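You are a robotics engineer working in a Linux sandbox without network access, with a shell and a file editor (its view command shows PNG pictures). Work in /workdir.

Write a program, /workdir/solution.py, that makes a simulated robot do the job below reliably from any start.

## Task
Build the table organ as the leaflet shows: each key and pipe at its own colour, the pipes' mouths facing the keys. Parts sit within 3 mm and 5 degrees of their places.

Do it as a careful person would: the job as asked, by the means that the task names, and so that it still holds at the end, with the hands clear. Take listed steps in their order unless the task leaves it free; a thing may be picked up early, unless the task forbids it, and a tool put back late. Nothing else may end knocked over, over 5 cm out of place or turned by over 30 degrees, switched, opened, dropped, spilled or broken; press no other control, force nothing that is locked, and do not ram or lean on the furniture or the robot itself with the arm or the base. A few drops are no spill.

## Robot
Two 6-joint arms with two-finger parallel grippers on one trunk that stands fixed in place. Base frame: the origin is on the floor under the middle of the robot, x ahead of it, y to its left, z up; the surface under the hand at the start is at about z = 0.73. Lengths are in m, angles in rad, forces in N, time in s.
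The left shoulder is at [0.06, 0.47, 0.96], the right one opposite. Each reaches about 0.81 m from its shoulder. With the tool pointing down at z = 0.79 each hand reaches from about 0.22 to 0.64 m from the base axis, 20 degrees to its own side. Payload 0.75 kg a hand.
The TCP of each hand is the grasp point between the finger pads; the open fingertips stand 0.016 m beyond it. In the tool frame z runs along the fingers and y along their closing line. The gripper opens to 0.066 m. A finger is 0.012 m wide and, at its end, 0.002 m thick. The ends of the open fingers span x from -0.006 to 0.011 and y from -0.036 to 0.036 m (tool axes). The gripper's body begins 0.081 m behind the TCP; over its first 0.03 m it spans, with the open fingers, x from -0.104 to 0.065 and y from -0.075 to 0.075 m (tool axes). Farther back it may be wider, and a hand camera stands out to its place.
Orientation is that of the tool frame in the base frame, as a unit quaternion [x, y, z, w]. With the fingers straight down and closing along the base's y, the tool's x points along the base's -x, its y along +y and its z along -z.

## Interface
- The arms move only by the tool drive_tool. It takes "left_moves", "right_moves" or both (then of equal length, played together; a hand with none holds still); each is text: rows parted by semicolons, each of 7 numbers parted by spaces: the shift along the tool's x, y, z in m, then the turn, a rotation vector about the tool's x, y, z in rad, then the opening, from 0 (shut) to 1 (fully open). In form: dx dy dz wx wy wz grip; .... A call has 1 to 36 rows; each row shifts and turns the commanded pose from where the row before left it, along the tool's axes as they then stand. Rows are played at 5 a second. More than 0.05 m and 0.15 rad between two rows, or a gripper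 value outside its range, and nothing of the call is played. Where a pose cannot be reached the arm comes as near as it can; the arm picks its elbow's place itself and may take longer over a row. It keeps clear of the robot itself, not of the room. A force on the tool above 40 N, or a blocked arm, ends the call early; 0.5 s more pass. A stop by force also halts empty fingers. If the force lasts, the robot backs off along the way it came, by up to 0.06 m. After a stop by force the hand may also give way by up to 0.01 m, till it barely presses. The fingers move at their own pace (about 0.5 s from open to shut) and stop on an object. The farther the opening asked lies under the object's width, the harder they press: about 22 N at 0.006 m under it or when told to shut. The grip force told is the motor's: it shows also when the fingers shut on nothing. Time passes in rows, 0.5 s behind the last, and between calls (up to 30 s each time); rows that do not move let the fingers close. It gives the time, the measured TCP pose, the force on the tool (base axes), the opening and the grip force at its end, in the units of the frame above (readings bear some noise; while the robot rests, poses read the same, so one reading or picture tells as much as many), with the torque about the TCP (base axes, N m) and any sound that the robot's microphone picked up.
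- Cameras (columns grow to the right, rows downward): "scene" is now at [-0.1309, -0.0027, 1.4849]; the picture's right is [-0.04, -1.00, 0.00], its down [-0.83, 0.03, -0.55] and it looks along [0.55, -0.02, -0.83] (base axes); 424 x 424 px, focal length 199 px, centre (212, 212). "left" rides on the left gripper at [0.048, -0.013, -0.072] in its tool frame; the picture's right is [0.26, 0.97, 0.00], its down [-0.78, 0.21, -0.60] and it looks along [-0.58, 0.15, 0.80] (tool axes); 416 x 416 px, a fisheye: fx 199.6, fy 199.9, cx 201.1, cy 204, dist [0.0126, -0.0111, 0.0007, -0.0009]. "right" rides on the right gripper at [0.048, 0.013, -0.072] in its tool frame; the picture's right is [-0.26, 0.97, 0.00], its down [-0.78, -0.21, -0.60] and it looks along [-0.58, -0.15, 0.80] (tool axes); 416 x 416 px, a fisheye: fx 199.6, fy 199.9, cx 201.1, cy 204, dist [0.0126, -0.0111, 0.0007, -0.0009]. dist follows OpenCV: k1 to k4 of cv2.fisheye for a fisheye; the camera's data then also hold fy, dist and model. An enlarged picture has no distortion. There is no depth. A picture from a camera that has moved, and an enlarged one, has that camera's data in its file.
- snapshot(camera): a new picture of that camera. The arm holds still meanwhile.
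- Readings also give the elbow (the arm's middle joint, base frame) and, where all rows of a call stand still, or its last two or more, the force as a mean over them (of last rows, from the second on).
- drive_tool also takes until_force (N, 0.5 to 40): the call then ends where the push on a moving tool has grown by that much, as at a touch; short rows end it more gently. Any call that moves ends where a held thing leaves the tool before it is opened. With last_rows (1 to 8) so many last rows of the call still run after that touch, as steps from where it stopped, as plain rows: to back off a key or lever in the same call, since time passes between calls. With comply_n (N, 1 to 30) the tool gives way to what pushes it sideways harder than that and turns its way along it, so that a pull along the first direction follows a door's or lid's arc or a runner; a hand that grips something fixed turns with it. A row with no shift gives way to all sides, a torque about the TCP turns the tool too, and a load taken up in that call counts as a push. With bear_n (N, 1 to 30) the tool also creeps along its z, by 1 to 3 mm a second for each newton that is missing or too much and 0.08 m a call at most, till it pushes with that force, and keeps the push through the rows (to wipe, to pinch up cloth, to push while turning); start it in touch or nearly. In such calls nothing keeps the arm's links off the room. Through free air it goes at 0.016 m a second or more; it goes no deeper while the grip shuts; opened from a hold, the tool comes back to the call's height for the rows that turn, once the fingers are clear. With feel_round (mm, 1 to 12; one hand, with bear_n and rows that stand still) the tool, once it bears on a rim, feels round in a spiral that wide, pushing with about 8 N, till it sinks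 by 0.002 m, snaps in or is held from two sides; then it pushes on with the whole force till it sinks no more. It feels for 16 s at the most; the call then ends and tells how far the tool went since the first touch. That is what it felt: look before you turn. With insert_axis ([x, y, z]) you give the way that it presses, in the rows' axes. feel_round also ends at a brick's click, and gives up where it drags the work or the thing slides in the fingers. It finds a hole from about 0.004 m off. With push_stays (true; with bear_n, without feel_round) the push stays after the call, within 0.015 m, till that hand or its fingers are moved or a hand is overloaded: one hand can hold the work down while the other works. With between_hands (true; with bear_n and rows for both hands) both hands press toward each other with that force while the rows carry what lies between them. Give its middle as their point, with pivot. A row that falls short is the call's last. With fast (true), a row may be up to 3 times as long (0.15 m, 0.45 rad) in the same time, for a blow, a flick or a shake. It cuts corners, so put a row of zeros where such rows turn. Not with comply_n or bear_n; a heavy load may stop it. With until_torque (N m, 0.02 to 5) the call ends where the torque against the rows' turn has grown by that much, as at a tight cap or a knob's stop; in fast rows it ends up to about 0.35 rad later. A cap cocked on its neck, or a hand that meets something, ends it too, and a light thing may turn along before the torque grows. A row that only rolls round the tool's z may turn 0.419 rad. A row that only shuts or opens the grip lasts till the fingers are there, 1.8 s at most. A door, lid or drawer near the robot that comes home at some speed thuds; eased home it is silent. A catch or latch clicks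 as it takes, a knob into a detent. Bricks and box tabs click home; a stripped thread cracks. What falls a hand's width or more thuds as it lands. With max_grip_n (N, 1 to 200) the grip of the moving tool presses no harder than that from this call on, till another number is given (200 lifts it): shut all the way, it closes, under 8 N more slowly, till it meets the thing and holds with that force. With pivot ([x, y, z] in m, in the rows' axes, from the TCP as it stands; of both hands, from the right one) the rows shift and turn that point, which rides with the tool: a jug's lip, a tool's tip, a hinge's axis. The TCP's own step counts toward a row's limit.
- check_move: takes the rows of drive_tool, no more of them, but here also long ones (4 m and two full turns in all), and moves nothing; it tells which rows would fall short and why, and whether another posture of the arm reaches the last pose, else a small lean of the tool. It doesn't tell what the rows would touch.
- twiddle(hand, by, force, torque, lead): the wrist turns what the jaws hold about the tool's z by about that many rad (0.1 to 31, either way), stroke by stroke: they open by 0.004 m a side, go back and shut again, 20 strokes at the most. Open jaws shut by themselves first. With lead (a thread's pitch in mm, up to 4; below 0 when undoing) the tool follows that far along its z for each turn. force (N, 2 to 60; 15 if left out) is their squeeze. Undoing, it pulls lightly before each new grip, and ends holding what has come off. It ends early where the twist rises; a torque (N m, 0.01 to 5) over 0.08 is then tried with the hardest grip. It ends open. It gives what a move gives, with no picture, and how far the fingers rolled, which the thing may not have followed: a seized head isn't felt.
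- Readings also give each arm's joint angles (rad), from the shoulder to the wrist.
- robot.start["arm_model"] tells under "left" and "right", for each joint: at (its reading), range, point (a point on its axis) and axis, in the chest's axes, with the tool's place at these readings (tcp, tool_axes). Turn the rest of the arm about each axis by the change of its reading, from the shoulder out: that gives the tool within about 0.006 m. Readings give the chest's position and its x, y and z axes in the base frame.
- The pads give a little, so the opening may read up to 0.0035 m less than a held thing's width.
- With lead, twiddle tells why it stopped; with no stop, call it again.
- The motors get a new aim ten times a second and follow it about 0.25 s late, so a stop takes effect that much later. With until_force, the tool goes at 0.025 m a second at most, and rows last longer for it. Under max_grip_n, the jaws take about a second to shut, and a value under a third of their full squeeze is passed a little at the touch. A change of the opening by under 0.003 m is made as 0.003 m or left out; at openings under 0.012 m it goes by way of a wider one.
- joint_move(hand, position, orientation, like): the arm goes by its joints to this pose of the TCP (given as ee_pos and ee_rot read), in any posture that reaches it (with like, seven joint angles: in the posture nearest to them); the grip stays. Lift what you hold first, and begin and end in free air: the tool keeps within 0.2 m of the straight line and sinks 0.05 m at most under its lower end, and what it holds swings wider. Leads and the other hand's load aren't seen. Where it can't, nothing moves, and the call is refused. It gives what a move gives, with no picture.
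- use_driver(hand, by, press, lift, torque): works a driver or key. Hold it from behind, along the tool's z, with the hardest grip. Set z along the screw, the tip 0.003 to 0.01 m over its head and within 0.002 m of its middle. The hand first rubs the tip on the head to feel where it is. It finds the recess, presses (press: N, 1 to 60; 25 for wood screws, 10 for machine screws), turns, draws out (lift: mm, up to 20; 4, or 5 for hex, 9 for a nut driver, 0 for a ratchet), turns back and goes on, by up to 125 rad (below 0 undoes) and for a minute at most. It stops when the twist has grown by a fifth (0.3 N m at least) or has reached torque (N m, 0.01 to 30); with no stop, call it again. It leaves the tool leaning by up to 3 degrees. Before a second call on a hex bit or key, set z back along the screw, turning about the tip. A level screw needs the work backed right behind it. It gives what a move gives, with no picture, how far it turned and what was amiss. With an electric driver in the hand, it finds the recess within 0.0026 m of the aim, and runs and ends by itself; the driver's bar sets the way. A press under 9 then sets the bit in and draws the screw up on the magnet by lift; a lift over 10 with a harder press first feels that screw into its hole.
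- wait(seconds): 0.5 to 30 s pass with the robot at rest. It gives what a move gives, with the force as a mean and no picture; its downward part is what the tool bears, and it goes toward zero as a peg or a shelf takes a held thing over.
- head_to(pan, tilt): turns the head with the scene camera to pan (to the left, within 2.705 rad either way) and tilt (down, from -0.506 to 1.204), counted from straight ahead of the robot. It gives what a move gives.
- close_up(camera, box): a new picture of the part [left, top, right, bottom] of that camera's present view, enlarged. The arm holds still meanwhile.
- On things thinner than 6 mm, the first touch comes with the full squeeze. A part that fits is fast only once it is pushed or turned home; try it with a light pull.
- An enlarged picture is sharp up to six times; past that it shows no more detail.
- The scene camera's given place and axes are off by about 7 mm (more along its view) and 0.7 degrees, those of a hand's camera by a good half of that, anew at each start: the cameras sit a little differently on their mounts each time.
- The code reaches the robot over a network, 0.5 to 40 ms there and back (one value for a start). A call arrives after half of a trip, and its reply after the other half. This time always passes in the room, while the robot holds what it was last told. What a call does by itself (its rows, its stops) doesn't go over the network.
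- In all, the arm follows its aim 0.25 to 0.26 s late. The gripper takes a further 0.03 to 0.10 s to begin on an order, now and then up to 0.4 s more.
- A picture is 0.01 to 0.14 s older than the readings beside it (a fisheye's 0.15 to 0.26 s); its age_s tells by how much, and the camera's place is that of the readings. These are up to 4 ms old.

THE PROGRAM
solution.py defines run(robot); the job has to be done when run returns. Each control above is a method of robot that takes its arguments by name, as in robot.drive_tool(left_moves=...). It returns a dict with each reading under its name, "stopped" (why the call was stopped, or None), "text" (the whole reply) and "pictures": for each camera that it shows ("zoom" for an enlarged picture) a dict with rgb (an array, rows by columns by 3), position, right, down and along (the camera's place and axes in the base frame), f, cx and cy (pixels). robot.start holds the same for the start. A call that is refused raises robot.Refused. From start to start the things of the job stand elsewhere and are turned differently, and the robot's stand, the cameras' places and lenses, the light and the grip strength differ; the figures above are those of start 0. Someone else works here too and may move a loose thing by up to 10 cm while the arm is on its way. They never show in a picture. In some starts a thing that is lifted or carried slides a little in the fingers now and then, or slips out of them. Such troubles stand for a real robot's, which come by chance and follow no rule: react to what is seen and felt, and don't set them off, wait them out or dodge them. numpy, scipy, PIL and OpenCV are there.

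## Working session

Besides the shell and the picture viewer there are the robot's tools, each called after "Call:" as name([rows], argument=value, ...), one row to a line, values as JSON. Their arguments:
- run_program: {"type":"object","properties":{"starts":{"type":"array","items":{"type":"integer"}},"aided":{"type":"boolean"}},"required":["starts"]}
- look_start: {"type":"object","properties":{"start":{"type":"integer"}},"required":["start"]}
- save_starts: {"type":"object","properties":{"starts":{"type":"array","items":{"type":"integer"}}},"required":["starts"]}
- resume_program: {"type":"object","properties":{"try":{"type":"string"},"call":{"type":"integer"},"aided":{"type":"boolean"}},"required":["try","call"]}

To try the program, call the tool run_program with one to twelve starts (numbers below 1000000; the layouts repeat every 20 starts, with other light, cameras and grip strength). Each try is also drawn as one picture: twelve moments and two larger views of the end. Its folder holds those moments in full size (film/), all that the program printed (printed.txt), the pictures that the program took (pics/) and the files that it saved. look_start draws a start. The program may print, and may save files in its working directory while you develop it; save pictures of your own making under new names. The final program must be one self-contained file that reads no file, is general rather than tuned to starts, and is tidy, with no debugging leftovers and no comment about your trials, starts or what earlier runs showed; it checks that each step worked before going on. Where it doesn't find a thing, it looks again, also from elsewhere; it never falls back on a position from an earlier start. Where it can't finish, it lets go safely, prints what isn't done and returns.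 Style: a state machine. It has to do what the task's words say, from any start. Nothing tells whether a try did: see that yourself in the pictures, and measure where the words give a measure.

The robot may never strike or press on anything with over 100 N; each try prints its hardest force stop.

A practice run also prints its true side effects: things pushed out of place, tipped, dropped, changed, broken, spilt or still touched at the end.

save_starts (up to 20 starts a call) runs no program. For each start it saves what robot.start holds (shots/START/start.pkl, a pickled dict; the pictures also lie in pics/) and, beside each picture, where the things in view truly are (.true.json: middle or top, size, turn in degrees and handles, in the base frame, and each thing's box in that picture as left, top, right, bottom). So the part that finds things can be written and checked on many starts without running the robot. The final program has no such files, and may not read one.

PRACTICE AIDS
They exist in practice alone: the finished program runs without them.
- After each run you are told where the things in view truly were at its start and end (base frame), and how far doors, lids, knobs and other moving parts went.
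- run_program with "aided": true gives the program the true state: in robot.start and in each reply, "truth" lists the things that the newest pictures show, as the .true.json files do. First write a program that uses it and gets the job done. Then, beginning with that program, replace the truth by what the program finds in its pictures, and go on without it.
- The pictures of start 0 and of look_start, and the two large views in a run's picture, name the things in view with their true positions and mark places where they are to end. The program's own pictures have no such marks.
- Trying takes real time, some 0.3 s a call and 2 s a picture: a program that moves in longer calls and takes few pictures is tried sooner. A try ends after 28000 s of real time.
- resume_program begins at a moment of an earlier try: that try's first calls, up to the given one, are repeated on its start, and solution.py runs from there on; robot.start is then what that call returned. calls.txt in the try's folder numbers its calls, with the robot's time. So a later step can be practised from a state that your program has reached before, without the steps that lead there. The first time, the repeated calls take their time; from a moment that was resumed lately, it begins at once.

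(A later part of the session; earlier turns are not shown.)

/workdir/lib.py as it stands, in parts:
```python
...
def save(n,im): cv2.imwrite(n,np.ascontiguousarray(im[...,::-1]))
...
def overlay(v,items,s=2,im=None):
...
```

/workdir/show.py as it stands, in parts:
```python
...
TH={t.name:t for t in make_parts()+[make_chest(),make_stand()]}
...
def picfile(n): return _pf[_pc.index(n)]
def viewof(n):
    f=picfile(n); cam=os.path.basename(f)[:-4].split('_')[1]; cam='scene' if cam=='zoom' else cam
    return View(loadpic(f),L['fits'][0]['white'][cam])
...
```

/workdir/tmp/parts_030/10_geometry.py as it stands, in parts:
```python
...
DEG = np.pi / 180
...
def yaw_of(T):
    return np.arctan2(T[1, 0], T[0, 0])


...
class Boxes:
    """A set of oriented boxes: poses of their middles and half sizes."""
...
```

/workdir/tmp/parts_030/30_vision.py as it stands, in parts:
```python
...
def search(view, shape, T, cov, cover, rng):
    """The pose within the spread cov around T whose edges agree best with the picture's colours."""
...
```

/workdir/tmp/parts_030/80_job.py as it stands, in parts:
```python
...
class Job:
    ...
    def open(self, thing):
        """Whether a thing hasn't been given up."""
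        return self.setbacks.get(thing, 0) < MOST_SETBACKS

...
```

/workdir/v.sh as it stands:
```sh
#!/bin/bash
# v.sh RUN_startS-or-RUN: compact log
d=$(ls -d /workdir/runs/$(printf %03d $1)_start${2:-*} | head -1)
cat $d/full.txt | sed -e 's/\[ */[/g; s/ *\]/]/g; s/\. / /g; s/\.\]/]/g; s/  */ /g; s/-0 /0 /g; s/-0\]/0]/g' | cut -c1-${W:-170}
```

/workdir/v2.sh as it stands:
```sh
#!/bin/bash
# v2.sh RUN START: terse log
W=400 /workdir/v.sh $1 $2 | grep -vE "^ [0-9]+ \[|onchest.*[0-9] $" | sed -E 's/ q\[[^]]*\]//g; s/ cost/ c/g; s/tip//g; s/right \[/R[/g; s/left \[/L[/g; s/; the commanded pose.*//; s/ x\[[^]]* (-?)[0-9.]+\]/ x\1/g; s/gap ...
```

View /workdir/tmp/show.png

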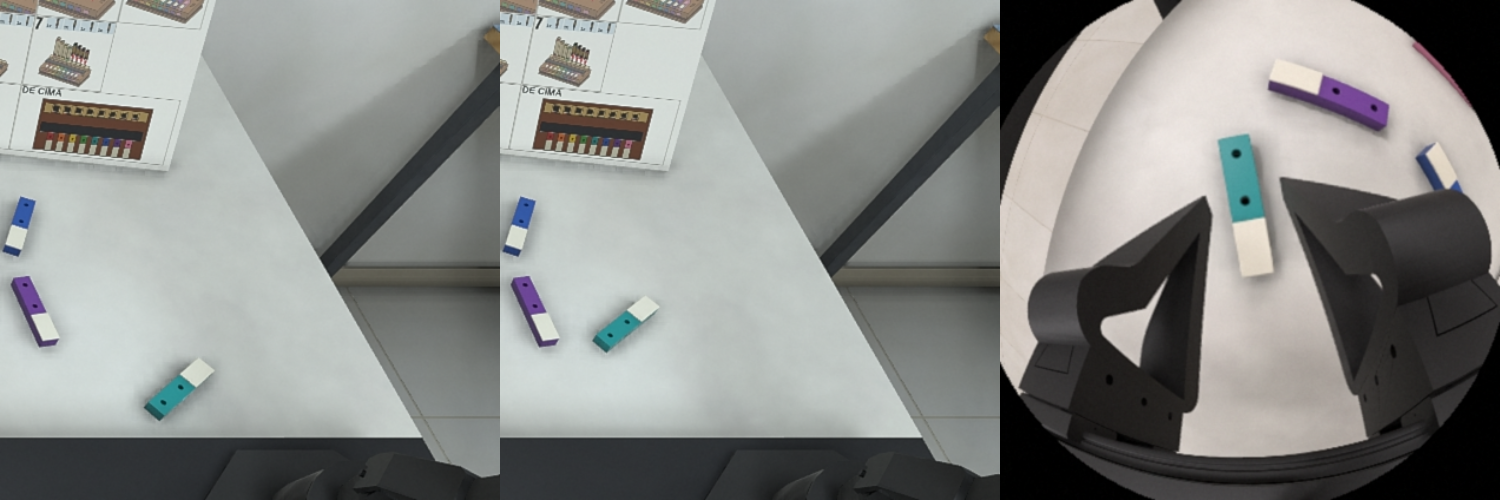

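```bash
cd /workdir && cat parts/30_vision.py
```

```text
# ---------------------------------------------------------------- seeing

def tone(rgb):
    """Two log colour ratios and the log brightness of white-balanced colours."""
    r, g, b = np.moveaxis(np.log(np.asarray(rgb, np.float32) + 0.03), -1, 0)
    return np.stack([r - g, b - (r + g) / 2, (r + g + b) / 3], -1)


PAINT_TONE = tone(np.array([p[0] for p in PAINTS.values()]) / 100)
PAINT_RANGE = np.array([p[1] for p in PAINTS.values()], np.float32)


def likeness(tones, paint, palest=0.6, gloom=0.0):
    """How well tones agree with a paint (0 to 1). Shade, more of it in gloom, and some paleness are forgiven."""
    u, v, light = np.moveaxis(tones, -1, 0)
    u0, v0, light0 = np.moveaxis(PAINT_TONE[paint], -1, 0)
    du, dv, shade, glare = np.moveaxis(PAINT_RANGE[paint], -1, 0)
    strength = np.clip((u * u0 + v * v0) / (u0 * u0 + v0 * v0 + 1e-6), palest, 1)
    bright = np.maximum(light - light0, 0) / glare + np.maximum(light0 - gloom - light, 0) / shade
    return np.exp(-0.5 * (((u - strength * u0) / du) ** 2 + ((v - strength * v0) / dv) ** 2 + bright ** 2))


def paint_table():
    """For each colour, in steps of 1/32 of white, the paint that it is most like, or -1."""
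    tones = tone(np.moveaxis(np.indices((40, 40, 40)), 0, -1) / 32 + 1 / 64)
    scores = np.array([likeness(tones, p, palest=0.85) for p in range(PAINT["hole"])])
    return np.where(scores.max(0) > 0.15, scores.argmax(0), -1).astype(np.int8)


PAINT_TABLE = paint_table()
BOX_EDGES = np.array([np.roll((a, b, c), k) for k in range(3) for a in (-1, 1) for b in (-1, 1) for c in np.linspace(-1, 1, 9)])


def white_of(rgb):
    """The colour of the lit table and walls in a picture."""
    p = np.asarray(rgb)[::3, ::3].reshape(-1, 3).astype(float)
    top = p.max(1)
    p = p[(top - p.min(1) < 0.25 * top) & (top > 0.5 * np.percentile(top, 95))]
    lo, hi = np.percentile(p.sum(1), [55, 90])
    return np.median(p[(p.sum(1) >= lo) & (p.sum(1) <= hi)], 0)


class View:
    """A white-balanced picture with its lens, and the camera's pose T with its spread cov."""

    def __init__(self, picture, white):
        self.picture = picture
        self.image = cv2.GaussianBlur((np.asarray(picture["rgb"]) / white).astype(np.float32), (0, 0), 0.6)
        self.tones = tone(self.image)
        self.labels = PAINT_TABLE[tuple(np.moveaxis(np.minimum(self.image * 32, 39).astype(int), -1, 0))]
        self.focal = np.array([picture["f"], picture.get("fy", picture["f"])], float)
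        self.centre = np.array([picture["cx"], picture["cy"]], float) - PIXEL_ORIGIN
        self.dist = picture.get("dist")
        axes = np.array([picture["right"], picture["down"], picture["along"]]).T
        self.T = self.read = pose(Rotation.from_matrix(axes).as_matrix(), picture["position"])
        self.cov = spread(8, 0.7)

    def project(self, c):
        if self.dist is None:
            return self.centre + self.focal * c[..., :2] / np.maximum(c[..., 2:], 1e-4)
        r = np.hypot(c[..., 0], c[..., 1]) + 1e-12
        t = np.minimum(np.arctan2(r, c[..., 2]), 1.7)
        t2, k = t * t, self.dist
        scale = t * (1 + t2 * (k[0] + t2 * (k[1] + t2 * (k[2] + t2 * k[3])))) / r
        return self.centre + self.focal * c[..., :2] * scale[..., None]

    def on_level(self, uv, z):
        """Where the rays of pixels meet the level z."""
        ray = (np.asarray(uv) - self.centre) / self.focal
        if self.dist is not None:
            angle = np.minimum(np.linalg.norm(ray, axis=-1, keepdims=True) + 1e-9, 1.4)
            ray = ray * np.tan(angle) / angle
        ray = ray @ self.T[:3, :2].T + self.T[:3, 2]
        return self.T[:3, 3] + ray * (z - self.T[2, 3]) / np.minimum(ray[..., 2:], -0.02)

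    def behind(self, boxes):
        """The pixels that boxes (in the base frame) take up."""
        mask = np.zeros(self.labels.shape, np.uint8)
        for T, half in zip(inv(self.T) @ boxes.T, boxes.half):
            points = apply(T, BOX_EDGES * half)
            points = points[points[:, 2] > 0.15 * np.linalg.norm(points, axis=1)]
            if len(points):
                cv2.fillConvexPoly(mask, cv2.convexHull(self.project(points).round().astype(np.int32)), 1)
        return mask > 0

    def blobs(self, paint, ignore, gap):
        """The pixels of each patch of a paint. Patches that are nearer to each other than gap count as one."""
        mask = cv2.morphologyEx(((self.labels == PAINT[paint]) & ~ignore).astype(np.uint8), cv2.MORPH_OPEN, np.ones((3, 3)))
        _, index, stats, _ = cv2.connectedComponentsWithStats(cv2.dilate(mask, np.ones((gap, gap))))
        index *= mask
        patches = [np.argwhere(index[y:y + h, x:x + w] == k)[:, ::-1] + (x, y) for k, (x, y, w, h, _) in enumerate(stats) if k]
        return [pixels for pixels in patches if len(pixels) >= 12]

    def shows(self, paint, point, radius):
        """Whether there is some of a paint within a radius of a point in the base frame."""
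        c = apply(inv(self.T), point)
        (u, v), r = self.project(c).astype(int), int(self.focal[0] * radius / np.linalg.norm(c)) + 1
        return c[2] > 0 and (self.labels[max(v - r, 0):max(v + r, 0), max(u - r, 0):max(u + r, 0)] == PAINT[paint]).sum() >= 10

    def covers(self, uv, border=4):
        h, w = self.image.shape[:2]
        ok = (uv[..., 0] > border) & (uv[..., 0] < w - border) & (uv[..., 1] > border) & (uv[..., 1] < h - border)
        if self.dist is not None:
            ray = (uv - self.centre) / self.focal
            angle = np.linalg.norm(ray, axis=-1)
            ahead_of_hand = 0.8 * np.cos(angle) - 0.6 * ray[..., 1] * np.sinc(angle / np.pi)
            ok &= (angle < FISHEYE_RIM) & (ahead_of_hand > 0.075)
        return ok

    def sample(self, layer, uv):
        """Interpolated values of a layer at pixels uv (rows by columns by 2)."""
        return cv2.remap(layer, np.ascontiguousarray(uv, np.float32), None, cv2.INTER_LINEAR,
                         borderMode=cv2.BORDER_REPLICATE)


class Outline:
    """The edge points of a shape that a camera sees when the shape is at T in its frame.

    The points of one edge err alike, so those of a long edge weigh less.
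    """

    def __init__(self, view, shape, T, cover, spacing=3.0):
        eye = inv(T)[:3, 3] - shape.points
        eye /= np.linalg.norm(eye, axis=1, keepdims=True)
        facing = np.einsum("nsk,nk->ns", shape.normals, eye)
        c = apply(T, shape.points)
        uv = view.project(c)
        along = view.project(c + 1e-4 * shape.tangents @ T[:3, :3].T) - uv
        pixels = np.linalg.norm(along, axis=1) / 1e-4 * EDGE_STEP
        every = np.maximum(1, np.round(spacing / np.maximum(pixels, 1e-3)))
        keep = (facing.max(1) > 0.15) & view.covers(uv) & (shape.ranks % every == 0) & (c[:, 2] > 0.01)
        keep = np.flatnonzero(keep & ~(shape.smooth & (facing.min(1) > 0.08)))
        outside = shape.points[keep] + 0.4 * MM * (shape.normals[keep].sum(1) + eye[keep])
        keep = keep[~(shape.boxes.moved(T) + cover).hide(apply(T, outside))]
        main = (facing[keep, 1] > facing[keep, 0]).astype(int)
        self.index = keep
        edge = np.cumsum(shape.ranks == 0)[keep]
        self.weight = 1 / (1 + np.bincount(edge)[edge] * spacing / EDGE_RUN) / EDGE_NOISE ** 2
        self.points, self.uv = shape.points[keep], uv[keep]
        self.gloom = np.interp(np.linalg.norm(c[keep], axis=1), *HAND_SHADOW)
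        self.inner = shape.paints[keep, main]
        self.outer = np.where(facing[keep, 1 - main] > 0.08, shape.paints[keep, 1 - main], -1)
        self.grazing = np.abs(facing[keep, 1 - main] - 0.07) < 0.06
        normal = along[keep, ::-1] * [1, -1]
        normal /= np.linalg.norm(normal, axis=1, keepdims=True) + 1e-12
        into = view.project(c[keep] + 1e-4 * shape.inward[keep, main] @ T[:3, :3].T) - self.uv
        self.normal = normal * -np.sign((normal * into).sum(1))[:, None]

    def agreement(self, inner, outer):
        """How much the tones on the two sides (points along the last axis but one) look like the edge."""
        known = self.outer >= 0
        step = inner - outer
        size = (step ** 2).sum(-1)
        expected = PAINT_TONE[self.inner] - PAINT_TONE[self.outer]
        right_way = ~known | (self.inner == self.outer) | ((step * expected).sum(-1) > 0)
        beyond = np.where(known, likeness(outer, self.outer, gloom=self.gloom), 1 - 0.7 * likeness(outer, self.inner))
        return np.sqrt(likeness(inner, self.inner, gloom=self.gloom) * beyond) * right_way * size / (size + 0.02)


class Fit:
    """A shape's pose in a camera's frame, with the information and support that the picture gives."""

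    def __init__(self, T, info, prior, stiffness, found, seen):
        self.T, self.info, self.cov, self.found = T, info, np.linalg.inv(info + stiffness), found
        away = to_twist(inv(prior) @ T)
        self.share, self.surprise = found / max(seen, 1), away @ stiffness @ away
        self.score = found * self.share


def rough_score(view, shape, T, cover):
    """How much of a shape's outline at T has the right paint just inside it and another outside."""
    line = Outline(view, shape, T, cover, spacing=4.0)
    if len(line.points) < 8:
        return 0.0
    limit = np.array(view.labels.shape[::-1]) - 1
    inner, outer = (view.labels[tuple(np.clip(line.uv + s * line.normal, 0, limit).round().astype(int).T[::-1])] for s in (-3, 5))
    return np.mean((inner == line.inner) * np.where((outer != line.inner) | (line.outer == line.inner), 1.0, 0.4))


def search(view, shape, T, cov, cover, rng):
    """The pose within the spread cov around T whose edges agree best with the picture's colours."""
    root = np.linalg.cholesky(cov + 1e-14 * np.eye(6))
    best, scale = np.zeros((1, 6)), 1.25
    for count, reach in ((1500, 4.0), (500, 3.0), (400, 2.5), (300, 2.0), (200, 2.0)):
        line = Outline(view, shape, T @ from_twist(root @ best[0]), cover, spacing=6.0)
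        if len(line.points) < 8:
            break
        trials = best[rng.integers(len(best), size=count)] + scale * rng.standard_normal((count, 6))
        trials[:len(best)] = best
        xi = trials @ root.T
        turns = T[:3, :3] @ Rotation.from_rotvec(xi[:, 3:]).as_matrix()
        uv = view.project(line.points @ turns.transpose(0, 2, 1) + apply(T, xi[:, :3])[:, None])
        inner, outer = (view.sample(view.tones, uv + s * reach * line.normal) for s in (-1, 1))
        useful = line.inner != line.outer
        score = (line.agreement(inner, outer) * view.covers(uv, 0)) @ useful / max(useful.sum(), 1)
        best = trials[np.argsort(0.002 * (trials ** 2).sum(1) - score)[:12]]
        scale *= 0.42
    return T @ from_twist(root @ best[0])


def edge_offsets(view, line, reach):
    """For each outline point: how far along its normal the picture's edge is, and how sure that is."""
    steps = np.arange(-np.ceil(reach) - 2.5, np.ceil(reach) + 2.51, 0.5)
    uv = line.uv + steps[:, None, None] * line.normal
    side = line.normal[:, ::-1] * [1, -1]
    profile = sum(view.sample(view.image, uv + s * side) for s in (-1, 0, 1)) / 3
    tones = tone(profile)
    slope = np.linalg.norm(profile[6:-2] - profile[2:-6], axis=-1)
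    before, here, after = slope[:-2], slope[1:-1], slope[2:]
    peak = (here >= before) & (here > after) & (here > 0.02)
    offset = steps[5:-5, None] + 0.25 * (before - after) / np.minimum(before - 2 * here + after, -1e-9)
    quality = line.agreement(tones[1:-9], tones[9:-1]) * peak
    pick = (quality * np.exp(-np.minimum(offset / reach, 9) ** 2)).argmax(0)
    n = np.arange(len(pick))
    shaded = (likeness(tones[len(steps) // 2 - 4], BLACK) > 0.4) & (line.inner != BLACK)
    return offset[pick, n], quality[pick, n], shaded


def edge_jacobian(view, line, T):
    """How far each outline point moves along its normal for a small twist of the shape."""
    c = apply(T, line.points)
    uv = view.project(c)
    pull = np.stack([((view.project(c + 1e-6 * a) - uv) * line.normal).sum(1) for a in T[:3, :3].T], 1) / 1e-6
    return np.hstack([pull, np.cross(line.points, pull)])


def refine(view, shape, T, prior, cov, cover, reaches=(4.0, 2.5, 1.5, 1.2)):
    """Draws a shape's outline onto the picture's edges, held to the pose prior by the spread cov."""
    stiffness = np.linalg.inv(cov + 1e-14 * np.eye(6))
    fit = Fit(T, np.zeros((6, 6)), prior, stiffness, 0, 0)
    for reach in reaches:
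        line = Outline(view, shape, T, cover)
        if len(line.points) < 8:
            break
        offset, quality, shaded = edge_offsets(view, line, reach)
        J = edge_jacobian(view, line, T)
        weight = np.clip(2 * quality - 0.2, 0, 1) * np.where(line.grazing, 0.2, 1) * line.weight
        offset = np.where(weight > 0, offset, 0)
        away, xi = to_twist(inv(prior) @ T), np.zeros(6)
        for width in np.geomspace(reach, max(0.3 * reach, 0.45), 5):
            w = weight / (1 + ((offset - J @ xi) / width) ** 2) ** 2
            info = J.T @ (J * w[:, None])
            xi = np.linalg.solve(info + stiffness, J.T @ (w * offset) - stiffness @ away)
        T = T @ from_twist(xi)
        counts = (line.inner != line.outer) & ~shaded
        agree = (quality > 0.2) & (np.abs(offset - J @ xi) < 1.0)
        fit = Fit(T, info, prior, stiffness, int((agree & counts).sum()), int(counts.sum()))
    return fit


def locate(view, shape, T, cov, cover, tries=2):
    """Finds a shape that is expected at T (camera frame) within the spread cov."""
    fits = [refine(view, shape, T, T, cov, cover)]
    rng = np.random.default_rng(0)
    for _ in range(tries):
        if max(f.share for f in fits) > 0.88:
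            break
        fits.append(refine(view, shape, search(view, shape, T, cov, cover, rng), T, cov, cover))
    return max(fits, key=lambda f: f.score * np.exp(-f.surprise / 80))
```

```bash
cd /workdir && python show.py 30.93 1173,1234 2; ./v2.sh 30 92 | sed -n '/pipe rack:/,$p' | head -60
```

```text
[686 659s] pipe rack: R[-72 0 31] z[0.5 0 -0.9] x g16 c0.55
 closed [700] w31.1
 next [703] R[-72 0 31] z[0.5 0 -0.9] x g14 c1.53
[742 707s] green pipe: L[0 0 151] z[0 0 -1] x g16 c0.15
 closed [763] w22.7
 next [766] L[-1 0 160] z[0 0 -1] x g14 c0.58 | R[0 0 114] z[0 0.9 -0.4] x g14 c0.00
 closed [787] w22.7
 next [795] R[0 0 112] z[0 0.9 -0.4] x g14 c0.99
[823 800s] yellow pipe: L[0 0 162] z[0 0.8 -0.6] x g16 c0.31
 closed [847] w23.5
 next [850] L[0 0 162] z[0 0.8 -0.6] x g14 c0.02 | R[0 -6 75] z[0 -1 0] x- g14 c0.00
 closed [876] w23.5
 next [884] R[0 -6 75] z[0 -1 0] x- g14 c0.41 | L[0 0 121] z[0.9 0 -0.4] x- g14 c0.00
 closed [904] w23.5
 next [912] L[0 0 120] z[0.9 0 -0.4] x- g14 c2.89
 REFUSED 913 
[951 931s] orange pipe: L[0 0 136] z[0.9 0 -0.4] x- g16 c0.59
 closed [965] w24.3
 next [968] L[1 0 136] z[0.9 0 -0.4] x- g14 c2.73
[994 970s] red pipe: L[0 0 195] z[0.9 0 -0.4] x g16 c0.48
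 closed [1009] w25.1
 next [1012] L[1 0 199] z[0.9 0 -0.4] x g14 c1.05
 onchest 1029 red pipe [-0.2 0.2 0.3 -0.9 -2 -0.5] 0.90/114 0.91/112 BAD
 onchest 1035 red pipe [0 0.2 0.2 -1.2 -1.7 0.5] 0.88/94 0.90/90 BAD
Setback: the red pipe doesn't sit right.
survey [1038] missing [] chest [527.67 -41.21] -89.5
[1041 1012s] red pipe: L[0 0 175] z[0.9 0 -0.4] x g16 c1.02
 closed [1058] w25.1
 next [1061] L[-2 0 196] z[0.9 0 -0.4] x g14 c1.09
 STOPPED 1062 joint_move stopped (left hand): the held thing left the tool
Setback: the left arm was stopped: stopped (left hand): the held thing left the tool
 nofit 1071 red pipe 0.50 63
 nofit 1071 red pipe 0.47 54
 nofit 1071 red pipe 0.48 66
 nofit 1071 red pipe 0.46 66
 nofit 1071 red pipe 0.47 66
 nofit 1071 red pipe 0.44 54
 found 1071 red pipe [232 -767 743] [180 90 0] 0.69
survey [1071] missing [] chest [527.25 -41.3] -89.6
[1074 1044s] red pipe: R[0 -4 75] z[0 -0.8 0.6] x g16 c0.29
 nofit 1081 red pipe 0.40 55
 nofit 1081 red pipe 0.37 55
 nofit 1081 red pipe 0.31 55
 nofit 1081 red pipe 0.38 55
 nofit 1081 red pipe 0.40 55
Setback: the red pipe isn't where it was.
survey [1091] missing [] chest [527.28 -41.3] -89.6
[1094 1068s] red pipe: R[0 -5 75] z[0 -0.9 0.3] x g16 c0.40
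 nofit 1099 red pipe 0.39 60
 nofit 1099 red pipe 0.36 60
 nofit 1099 red pipe 0.31 60
 nofit 1099 red pipe 0.38 60
 nofit 1099 red pipe 0.39 60
Setback: the red pipe isn't where it was.
survey [1108] missing [] chest [527.23 -41.32] -89.6
[1111 1085s] red pipe: R[0 -4 75] z[0 -0.8 0.6] x g16 c1.55
 nofit 1118 red pipe 0.41 58
 nofit 1118 red pipe 0.39 58
 nofit 1118 red pipe 0.32 58
 nofit 1118 red pipe 0.39 58
```

View /workdir/tmp/show.png

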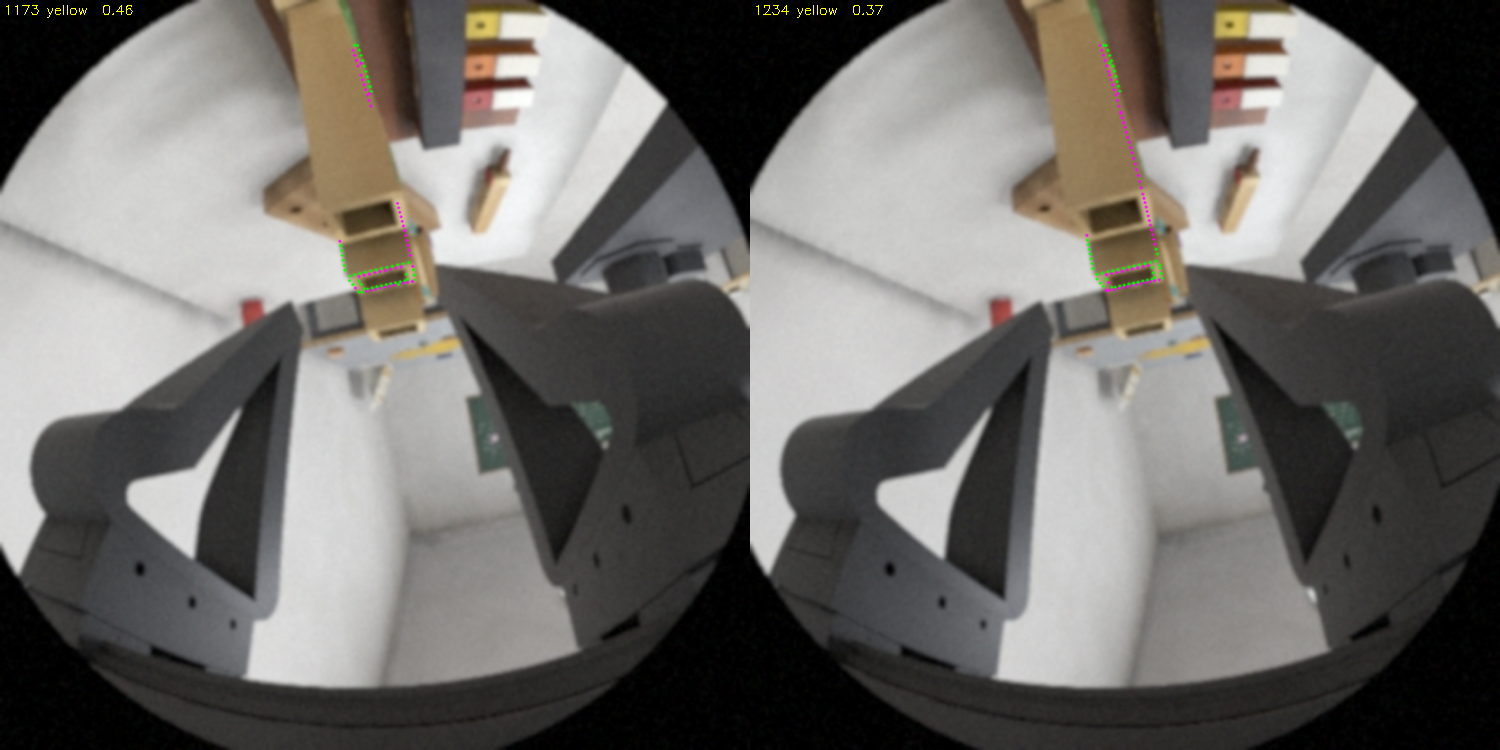

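```bash
cd /workdir && cat > t31.py <<'EOF'
# lean before release against lean after
import sys,re,glob,numpy as np
np.set_printoptions(suppress=True,linewidth=220,precision=1)
rows=[]
for run in sorted(sum((glob.glob('runs/%s_*'%r) for r in sys.argv[1:]),[])):
    txt=open(run+'/full.txt').read().splitlines(); prev=None
    for l in txt:
        if l.startswith('  next'): nx=re.sub(r'\s+',' ',l)
        m=re.match(r'   (\d+) \[(.*?)\] \[(.*?)\] rot \[(.*?)\]',l)
        if m: prev=(int(m[1]),np.array(m[2].split(),float),np.array(m[4].split(),float))
        m=re.match(r'   onchest (\d+) (\w+) pipe \[(.*?)\]',l)
        if m and prev and m[2]!='pipe':
            rows.append((run[5:],m[2],prev[0],prev[1],prev[2],np.array(m[3].split(),float)[3:5],re.search(r'(left|right).*z\[.*?\]',nx)[0],nx.split('gap')[-1])); prev=None
for r in rows:
    if np.hypot(*r[5])>1.1 or np.hypot(*r[4][:2])>0.9: print(*r)
print(len(rows))
EOF
python t31.py 029 030 | sed -e 's/\[ */[/g; s/ *\]/]/g; s/\. / /g; s/\.\]/]/g; s/  */ /g; s/_start//'
```

```text
02960 pink 1196 [0.5 -0.1 0] [0.7 -0.9 -0] [-1.1 0.2] left tip[0 -0 114] z[-0.4 -0 -0.9] 14 cost0.34
02964 orange 977 [-0.7 -0.1 0.8] [-0.3 -0.2 0.5] [-1.2 -0.4] left tip[-1 -0 179] z[0.9 -0 -0.4] 14 cost0.96
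02964 red 1039 [-0.5 0 1.1] [-0.2 -0 0.4] [-1.2 -1] left tip[-2 0 151] z[0.6 -0 -0.8] 14 cost1.96
02966 purple 1328 [-0.7 0.9 -0.4] [-0.5 0.3 -0] [1.1 -0.2] right tip[-1 -0 79] z[-0.8 -0 -0.6] 14 cost0.60
02969 green 740 [0.6 -0.9 1.3] [-0.2 0 0.1] [-1.3 -1.6] left tip[-1 -0 152] z[0.3 -0 -0.9] 14 cost0.84
02969 purple 1401 [0.5 -2.1 0.3] [-1.9 0.7 -0.2] [0.9 -0.1] right tip[0 -0 79] z[-0 1 -0.2] 5 cost5.95
03081 teal 1199 [-0.2 0.5 -0.2] [-0.4 0.2 -0.1] [1.4 -0.6] right tip[1 -0 100] z[-0.8 -0 -0.6] 14 cost0.64
03081 teal 1486 [0.3 1.2 0.3] [0.5 0.2 -0.1] [1.9 0.4] right tip[1 -0 142] z[-0.6 -0 -0.8] 14 cost1.51
03082 red 1068 [-0.5 0.3 0.7] [0.2 0.1 0.2] [1.3 -0.6] left tip[1 0 152] z[0.6 0 -0.8] 14 cost0.62
03082 purple 1306 [-0.2 -0.8 -0.9] [-0.5 1 -0.1] [-0.7 -0.1] right tip[-0 -0 78] z[-0.8 -0 -0.6] 14 cost0.60
03083 yellow 941 [1 1 7.9] [-0.8 0.2 0.8] [-2.4 1.4] left tip[0 0 120] z[0.8 0 -0.6] 14 cost0.69
03085 pink 1203 [0.1 0.3 0.9] [-0.9 0.9 -0.6] [0.1 0.2] right tip[0 0 73] z[-0.8 -0 -0.6] 14 cost0.72
03087 teal 1257 [-0 -0.2 -0.6] [-1.1 -0.1 -0.2] [-0.8 -0.1] right tip[0 -0 100] z[-0.8 -0 -0.6] 14 cost0.77
03088 yellow 781 [0.1 0.8 0.1] [-0.1 -0.4 0.1] [-1.2 -1.4] left tip[-0 -0 119] z[0.8 -0 -0.6] 14 cost0.72
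03090 orange 779 [0.2 1.1 0.1] [-0.5 0.4 -0.3] [-0.2 -1.8] right tip[0 0 136] z[-1 0 -0.2] 14 cost3.85
03092 red 1025 [-0.1 1 0.2] [-0.3 -0.1 0.3] [-0.9 -2] left tip[1 0 199] z[0.9 -0 -0.4] 14 cost1.05
03092 green 1342 [2.4 1.5 32.6] [2.6 3.4 -1.8] [9.3 1.5] left tip[-0 -8 163] z[0 1 -0.2] 9 cost10.83
03093 orange 1057 [-0.1 1.2 13.8] [0 0.3 0.4] [-9.2 -1.8] left tip[0 0 195] z[0.9 0 -0.4] 14 cost3.42
03093 green 1293 [0.5 0.2 -0] [0.1 -0.1 0.2] [-0.6 -1.3] right tip[-1 -0 134] z[-0.8 -0 -0.6] 14 cost0.92
03095 yellow 875 [0.4 -1.6 0.9] [-1.1 -0 0.5] [0.2 0.6] left tip[-2 0 118] z[0.6 -0 -0.8] 14 cost0.72
03097 blue 1222 [-0.1 0.2 -0.2] [0.7 0.8 0.6] [-0.8 0.1] right tip[-0 0 89] z[-0.9 0 -0.4] 14 cost0.76
152
```

```bash
cd /workdir && ./v2.sh 30 92 | sed -n '/^\[1111/,$p' | grep -v nofit | head -50; python - <<'EOF'
import sys; sys.argv=['x','30.92']
exec(open('show.py').read().rsplit("if __name__",1)[0])
ims=[cv2.resize(cv2.imread(picfile(n)),(500,500)) for n in (1061,1069,1070,1071,1081,1099)]
cv2.imwrite('tmp/show.png',np.vstack([np.hstack(ims[1:4]),np.hstack([ims[0]]+ims[4:])]))
EOF
```

```text
[1111 1085s] red pipe: R[0 -4 75] z[0 -0.8 0.6] x g16 c1.55
Setback: the red pipe isn't where it was.
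survey [1128] missing [] chest [527.27 -41.27] -89.6
 onchest 1129 orange pipe [0.2 -0.8 -13.4 5.9 -0.4 1.7] 0.43/58 0.76/100 BAD
 onchest 1129 yellow pipe [-0.2 -0.9 -6.8 7.7 0 -1.3] 0.47/61 0.83/104 BAD
 onchest 1129 green pipe [-0.3 1 0.2 10.4 0.1 -2] 0.36/46 0.86/101 BAD
Setback: the orange pipe doesn't sit right.
survey [1132] missing [] chest [527.27 -41.28] -89.6
[1135 1105s] orange pipe: L[0 0 178] z[0.9 0 -0.4] x g16 c0.87
Setback: the orange pipe isn't where it was.
survey [1152] missing [] chest [527.28 -41.26] -89.6
[1155 1132s] orange pipe: L[0 0 136] z[0.9 0 -0.4] x- g16 c0.59
Setback: the orange pipe isn't where it was.
survey [1171] missing [] chest [527.36 -41.29] -89.6
[1174 1149s] orange pipe: L[0 0 178] z[0.9 0 -0.4] x- g16 c0.48
Setback: the orange pipe isn't where it was.
survey [1189] missing [] chest [527.19 -41.3] -89.6
[1192 1167s] orange pipe: L[0 0 158] z[0.9 0 -0.4] x- g16 c0.53
Setback: the orange pipe isn't where it was.
survey [1208] missing [] chest [527.29 -41.37] -89.6
 onchest 1209 yellow pipe [-1.2 -1 -15.1 4.3 1.9 -0.9] 0.53/69 0.72/91 BAD
 onchest 1209 green pipe [-0.6 -0.2 -1.2 9.2 1 -2.9] 0.39/50 0.76/90 BAD
Setback: the yellow pipe doesn't sit right.
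survey [1212] missing [] chest [527.34 -41.33] -89.6
[1215 1185s] yellow pipe: L[0 -5 163] z[0 1 -0.2] x- g7 c12.67
Setback: the yellow pipe isn't where it was.
 found 1243 orange pipe [616 44 756] [-84 4 -6] 0.77
survey [1243] missing [] chest [543.84 -36.64] -95.3
 found 1249 yellow pipe [608 11 786] [-109 15 1] 0.76
survey [1249] missing [] chest [543.73 -36.67] -95.4
[1252 1221s] yellow pipe: L[0 -5 163] z[0 0.9 -0.4] x g16 c0.58
 closed [1275] w23.5
 next [1278] L[0 -8 164] z[0 0.9 -0.3] x g9 c8.12
Setback: the yellow pipe doesn't go in.
 next [1304] L[0 -8 163] z[0 1 -0.3] x g9 c9.14
Setback: the yellow pipe doesn't go in.
 next [1324] L[0 -8 163] z[0 1 -0.2] x g9 c10.83
Setback: the yellow pipe doesn't go in.
 set down [1352] [390.89 193.89 812.38]
 found 1360 orange pipe [620 47 763] [-83 9 -2] 0.84
survey [1360] missing [] chest [543.83 -36.71] -95.4
 onchest 1361 green pipe [-0.7 -0.9 -9.8 9.3 1.5 -14.5] 0.36/43 0.77/84 BAD
Setback: the green pipe doesn't sit right.
survey [1364] missing [] chest [543.87 -36.69] -95.4
[1367 1367s] green pipe: R[0 0 136] z[-0.9 0 -0.4] x g16 c0.79
 closed [1384] w22.7
 next [1387] R[0 0 137] z[-0.9 0 -0.4] x g14 c1.25
Setback: the green pipe doesn't go in.
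 next [1407] R[0 0 136] z[-0.9 0 -0.3] x g14 c2.34
Setback: the chest isn't where it was.
```

View /workdir/tmp/show.png

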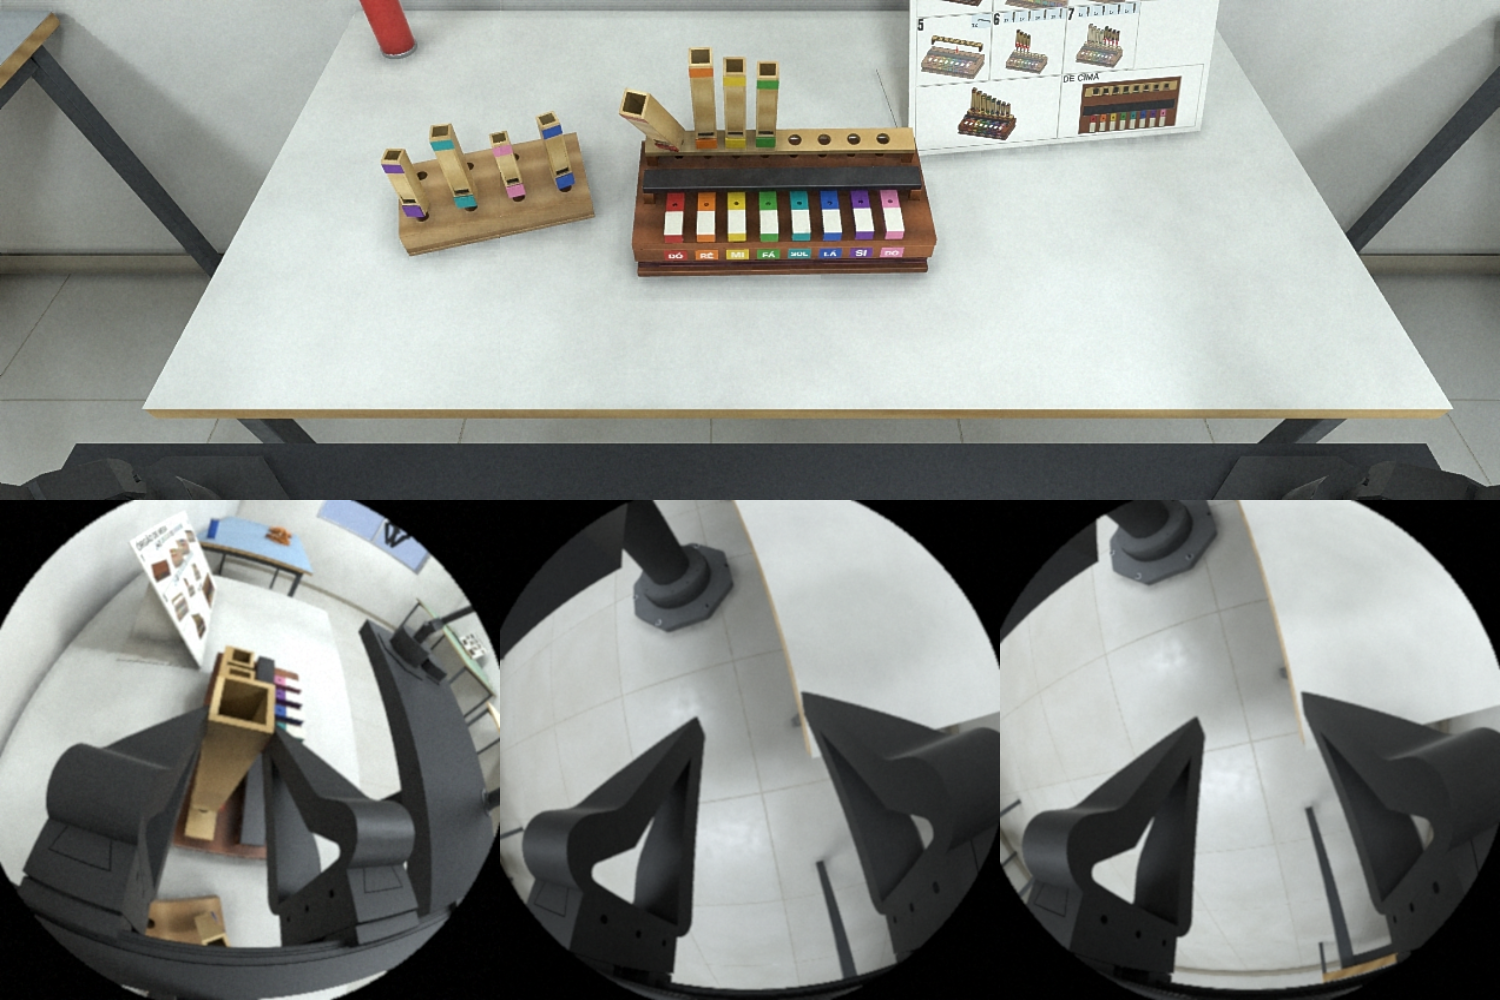

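```bash
cd /workdir && ./v2.sh 30 88 | sed -n '1,3p;/pink key/,/green pipe:/p' | head -30; cat f8.py t27.py; python - <<'EOF'
import sys; sys.argv=['x','30.88']
exec(open('show.py').read().rsplit("if __name__",1)[0])
last=None
for f in L['fits']:
    if f['name'] in('key rail',) and f['ok'] and f['pic']<700:
        T=f['cam']@f['T']; s=((T[:3,3]*1e3/2).round(0)*2).tolist()
        if s!=last: print(f['pic'],(T[:3,3]*1e3).round(1),round(yaw_of(T)/DEG,1),round(f['share'],2))
        last=s
print({f['name']:((f['cam']@f['T'])[:3,3].round(4).tolist(),round(yaw_of(f['cam']@f['T'])/DEG,1)) for f in L['fits'] if f['ok'] and 560<f['pic']<620 and f['name'] in ('chest','pipe rack','key rail','pipe stand')})
EOF
```

```text
 nofit 16 blue key 0.47 32
survey [16] missing [] chest [437.5 -67.09] -92.9
calibrated [75] [array([11., 7., -7., -35., -35., 33]), array([4., 5., -8., -19., -29., 5])] [array([2.5, 3.3, -0.4, -0.6, 3.8, 0.
[441 417s] pink key: R[0 -32 6] z[0 -0.2 -1] x g16 c0.35
 closed [454] w19.1
 next [457] R[0 -33 6] z[0 -0.2 -1] x g9 c0.82
Setback: no hand can reach the key rail.
survey [492] missing [] chest [448.66 -61.8] -92.9
Setback: no hand can reach the key rail.
survey [498] missing [] chest [448.66 -61.78] -92.9
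Setback: no hand can reach the key rail.
survey [504] missing [] chest [448.65 -61.79] -92.9
Setback: no hand can reach the key rail.
survey [510] missing [] chest [448.67 -61.8] -92.9
Setback: no hand can reach the key rail.
survey [516] missing [] chest [448.65 -61.79] -92.9
[520 463s] pipe rack: R[36 0 31] z[0.5 0 -0.9] x g16 c0.23
 closed [537] w31.0
 next [540] R[36 0 30] z[0.5 0 -0.9] x g14 c0.67
[574 537s] green pipe: L[0 0 151] z[0 0 -1] x g16 c0.05
exec(open('f2.py').read().split("if __name__")[0])
w=world(int(sys.argv[1])); sc=w.scene; p=sc.parts[int(sys.argv[2])]; pl=w.planner
for q in sc.parts[:int(sys.argv[2])]: q.T=sc.chest.T@q.homes[0]; q.seat=q.homes[0]
print(sc.chest.T[:2,3],yaw_of(sc.chest.T)/DEG,p.T[:2,3],yaw_of(p.T)/DEG)
A=[h for h in pl.picks(p) if not h.grasp.leans]; B=pl.places(p,sc.arms,p.square)
d=lambda h:'%s%d/%d%s:%.1f'%(h.arm.side[0],apply(h.grasp.T,FINGERTIP)[1]*1e3,round(np.arctan2(h.grasp.T[1,2],-h.grasp.T[2,2])/DEG),'+-'[int(h.grasp.T[0,1]<0)],h.cost)
print('picks',' '.join(map(d,A))); print('places',' '.join(map(d,B)))
# t27.py layout:seed name : stop the mock at a part and list the options
import sys
ARG=sys.argv[1:]; exec(open("mock.py").read().rsplit("if __name__",1)[0])
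def D(h): g=h.grasp.T; return '%s tip%s z%s q%s gap%.0f c%.2f'%(h.arm.side[0],(apply(g,FINGERTIP)*1e3).round(0),g[:3,2].round(1),h.qs[0].round(1) if len(h.qs) else '',h.gap*1e3,h.cost)
old=Planner.first_hold
def fh(pl,part):
    if part.name.startswith(ARG[1]):
        sys.stdout=sys.__stdout__; sc=pl.scene
        print(sc.chest.T[:2,3].round(3),round(yaw_of(sc.chest.T)/DEG),'stand',sc.stand.T[:2,3].round(2),[(p.name[:3],p.T[:2,3].round(2)) for p in sc.parts[10:] if p.seat is None])
        picks,places=pl.picks(part),pl.places(part,sc.arms,part.square)
        print('picks',len(picks)); [print('  ',D(h)) for h in picks[:3]]
        print('places',len(places)); [print('  ',D(h)) for h in places[:6]]
        print('swap',(lambda r:r and (r[0],D(r[1]),D(r[2][1])))(pl.swap_toward(part,picks,places)))
        for s in picks[:4]:
            r=pl.round_trip(part,s,places); print('round',r and (round(r[0],2),D(r[1]),D(r[2][1])))
        os._exit(0) if not sys.stdout.flush() else 0
    return old(pl,part)
import os
Planner.first_hold=fh
trial(int(ARG[0].split(':')[0]),int((ARG[0]+':0').split(':')[1]),False)
16 [219.8  97.3 743.1] -86.4 0.85
86 [ 202.1 -268.2  732.9] -89.9 0.75
89 [ 201. -271.  730.] -90.2 0.97
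133 [ 201.  -273.4  730.2] -90.1 1.0
142 [ 201.  -273.6  730. ] -90.1 0.98
145 [ 201.  -273.6  730. ] -90.1 0.97
346 [ 201.  -274.4  730. ] -90.1 0.97
441 [ 200.9 -276.4  730.2] -90.2 0.97
489 [ 200.9 -278.4  730.2] -90.1 0.98
492 [ 200.9 -279.9  730.1] -90.1 0.97
495 [ 201.  -279.1  729.9] -90.1 0.97
498 [ 201.  -279.3  730. ] -90.1 0.97
501 [ 200.5 -286.5  731.1] -90.2 0.96
504 [ 201.  -286.9  730. ] -90.1 0.96
513 [ 200.8 -288.8  730.3] -90.2 0.96
574 [ 201.  -288.   729.9] -90.1 0.96
683 [ 201.  -287.9  730. ] -90.1 0.96
{'pipe rack': ([0.5054, -0.0643, 0.7854], np.float64(87.2)), 'chest': ([0.4488, -0.0617, 0.7958], np.float64(-92.9)), 'key rail': ([0.201, -0.288, 0.7299], np.float64(-90.1)), 'pipe stand': ([0.4132, 0.2998, 0.7296], np.float64(91.8))}
```

```bash
cd /workdir && python - <<'EOF'
import sys; sys.argv=['x','30.88']
exec(open('show.py').read().rsplit("if __name__",1)[0])
for f in L['fits']:
    if f['name'] in('key rail',) and f['pic'] in (16,86,89):
        T=f['cam']@f['T']; print(f['pic'],((f['cam']@f['T0'])[:3,3]*1e3).round(1),(T[:3,3]*1e3).round(1),round(yaw_of(T)/DEG,1),round(f['share'],2),f['found'])
im=np.hstack([cv2.imread(picfile(n)) for n in (84,85,86)]); h=im.shape[0]
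cv2.imwrite('tmp/show.png',cv2.resize(im[int(h*.55):],None,fx=1500/im.shape[1],fy=1500/im.shape[1]))
print(im.shape)
EOF
grep calibrated runs/030_start88/full.txt | cut -c150-300
```

```text
16 [224.9  81.9 730. ] [219.8  97.3 743.1] -86.4 0.85 122
86 [ 203.8 -258.4  730. ] [ 202.1 -268.2  732.9] -89.9 0.75 43
89 [ 201.5 -270.8  730. ] [ 201. -271.  730.] -90.2 0.97 109
]), array([ 1.4,  2.3,  0.5, -1.2, -0.3, -2.1])] [-2.4  1.8 19.1  1.5 -3.3  4.3] [448.71 -61.83] -92.9Traceback (most recent call last):
  File "<stdin>", line 6, in <module>
  File "<string>", line 8, in picfile
ValueError: 84 is not in list
```

View /workdir/tmp/show.png

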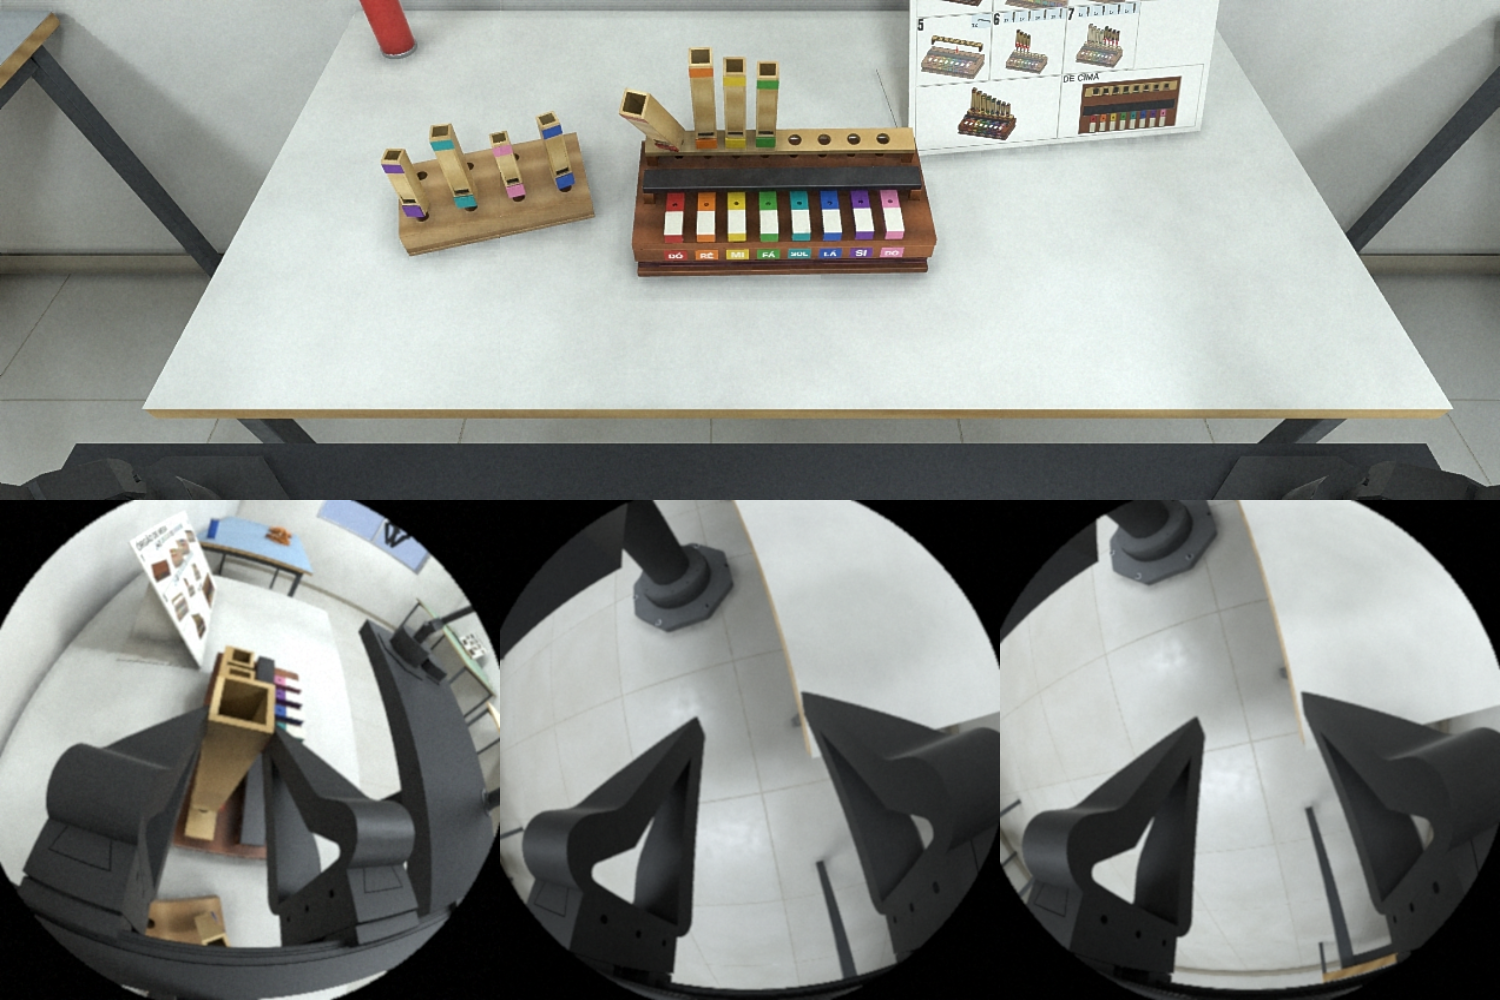

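```bash
cd /workdir && ./v2.sh 30 88 | sed -n 4,8p; python - <<'EOF'
import sys; sys.argv=['x','30.88']
exec(open('show.py').read().rsplit("if __name__",1)[0])
im=np.hstack([cv2.imread(picfile(n)) for n in (87,88,89)]); h=im.shape[0]
a=cv2.resize(im[int(h*.55):],(1500,225)); 
v=viewof(86); F=[f for f in L['fits'] if f['pic']==86]
save('tmp/a.png',overlay(v,[(TH[f['name']].shape,f['T'],Boxes(*f['cover'])) for f in F],1))
b=cv2.imread('tmp/a.png'); out=np.zeros((225+416,1500,3),np.uint8); out[:225]=a; out[225:,:416]=b[:416,:416]
cv2.imwrite('tmp/show.png',out)
EOF
```

```text
 nofit 78 key rail 0.41 53
 nofit 78 key rail 0.46 53
 nofit 78 key rail 0.41 53
 nofit 78 key rail 0.46 53
survey [78] missing ['key rail'] chest [448.64 -61.78] -92.9
```

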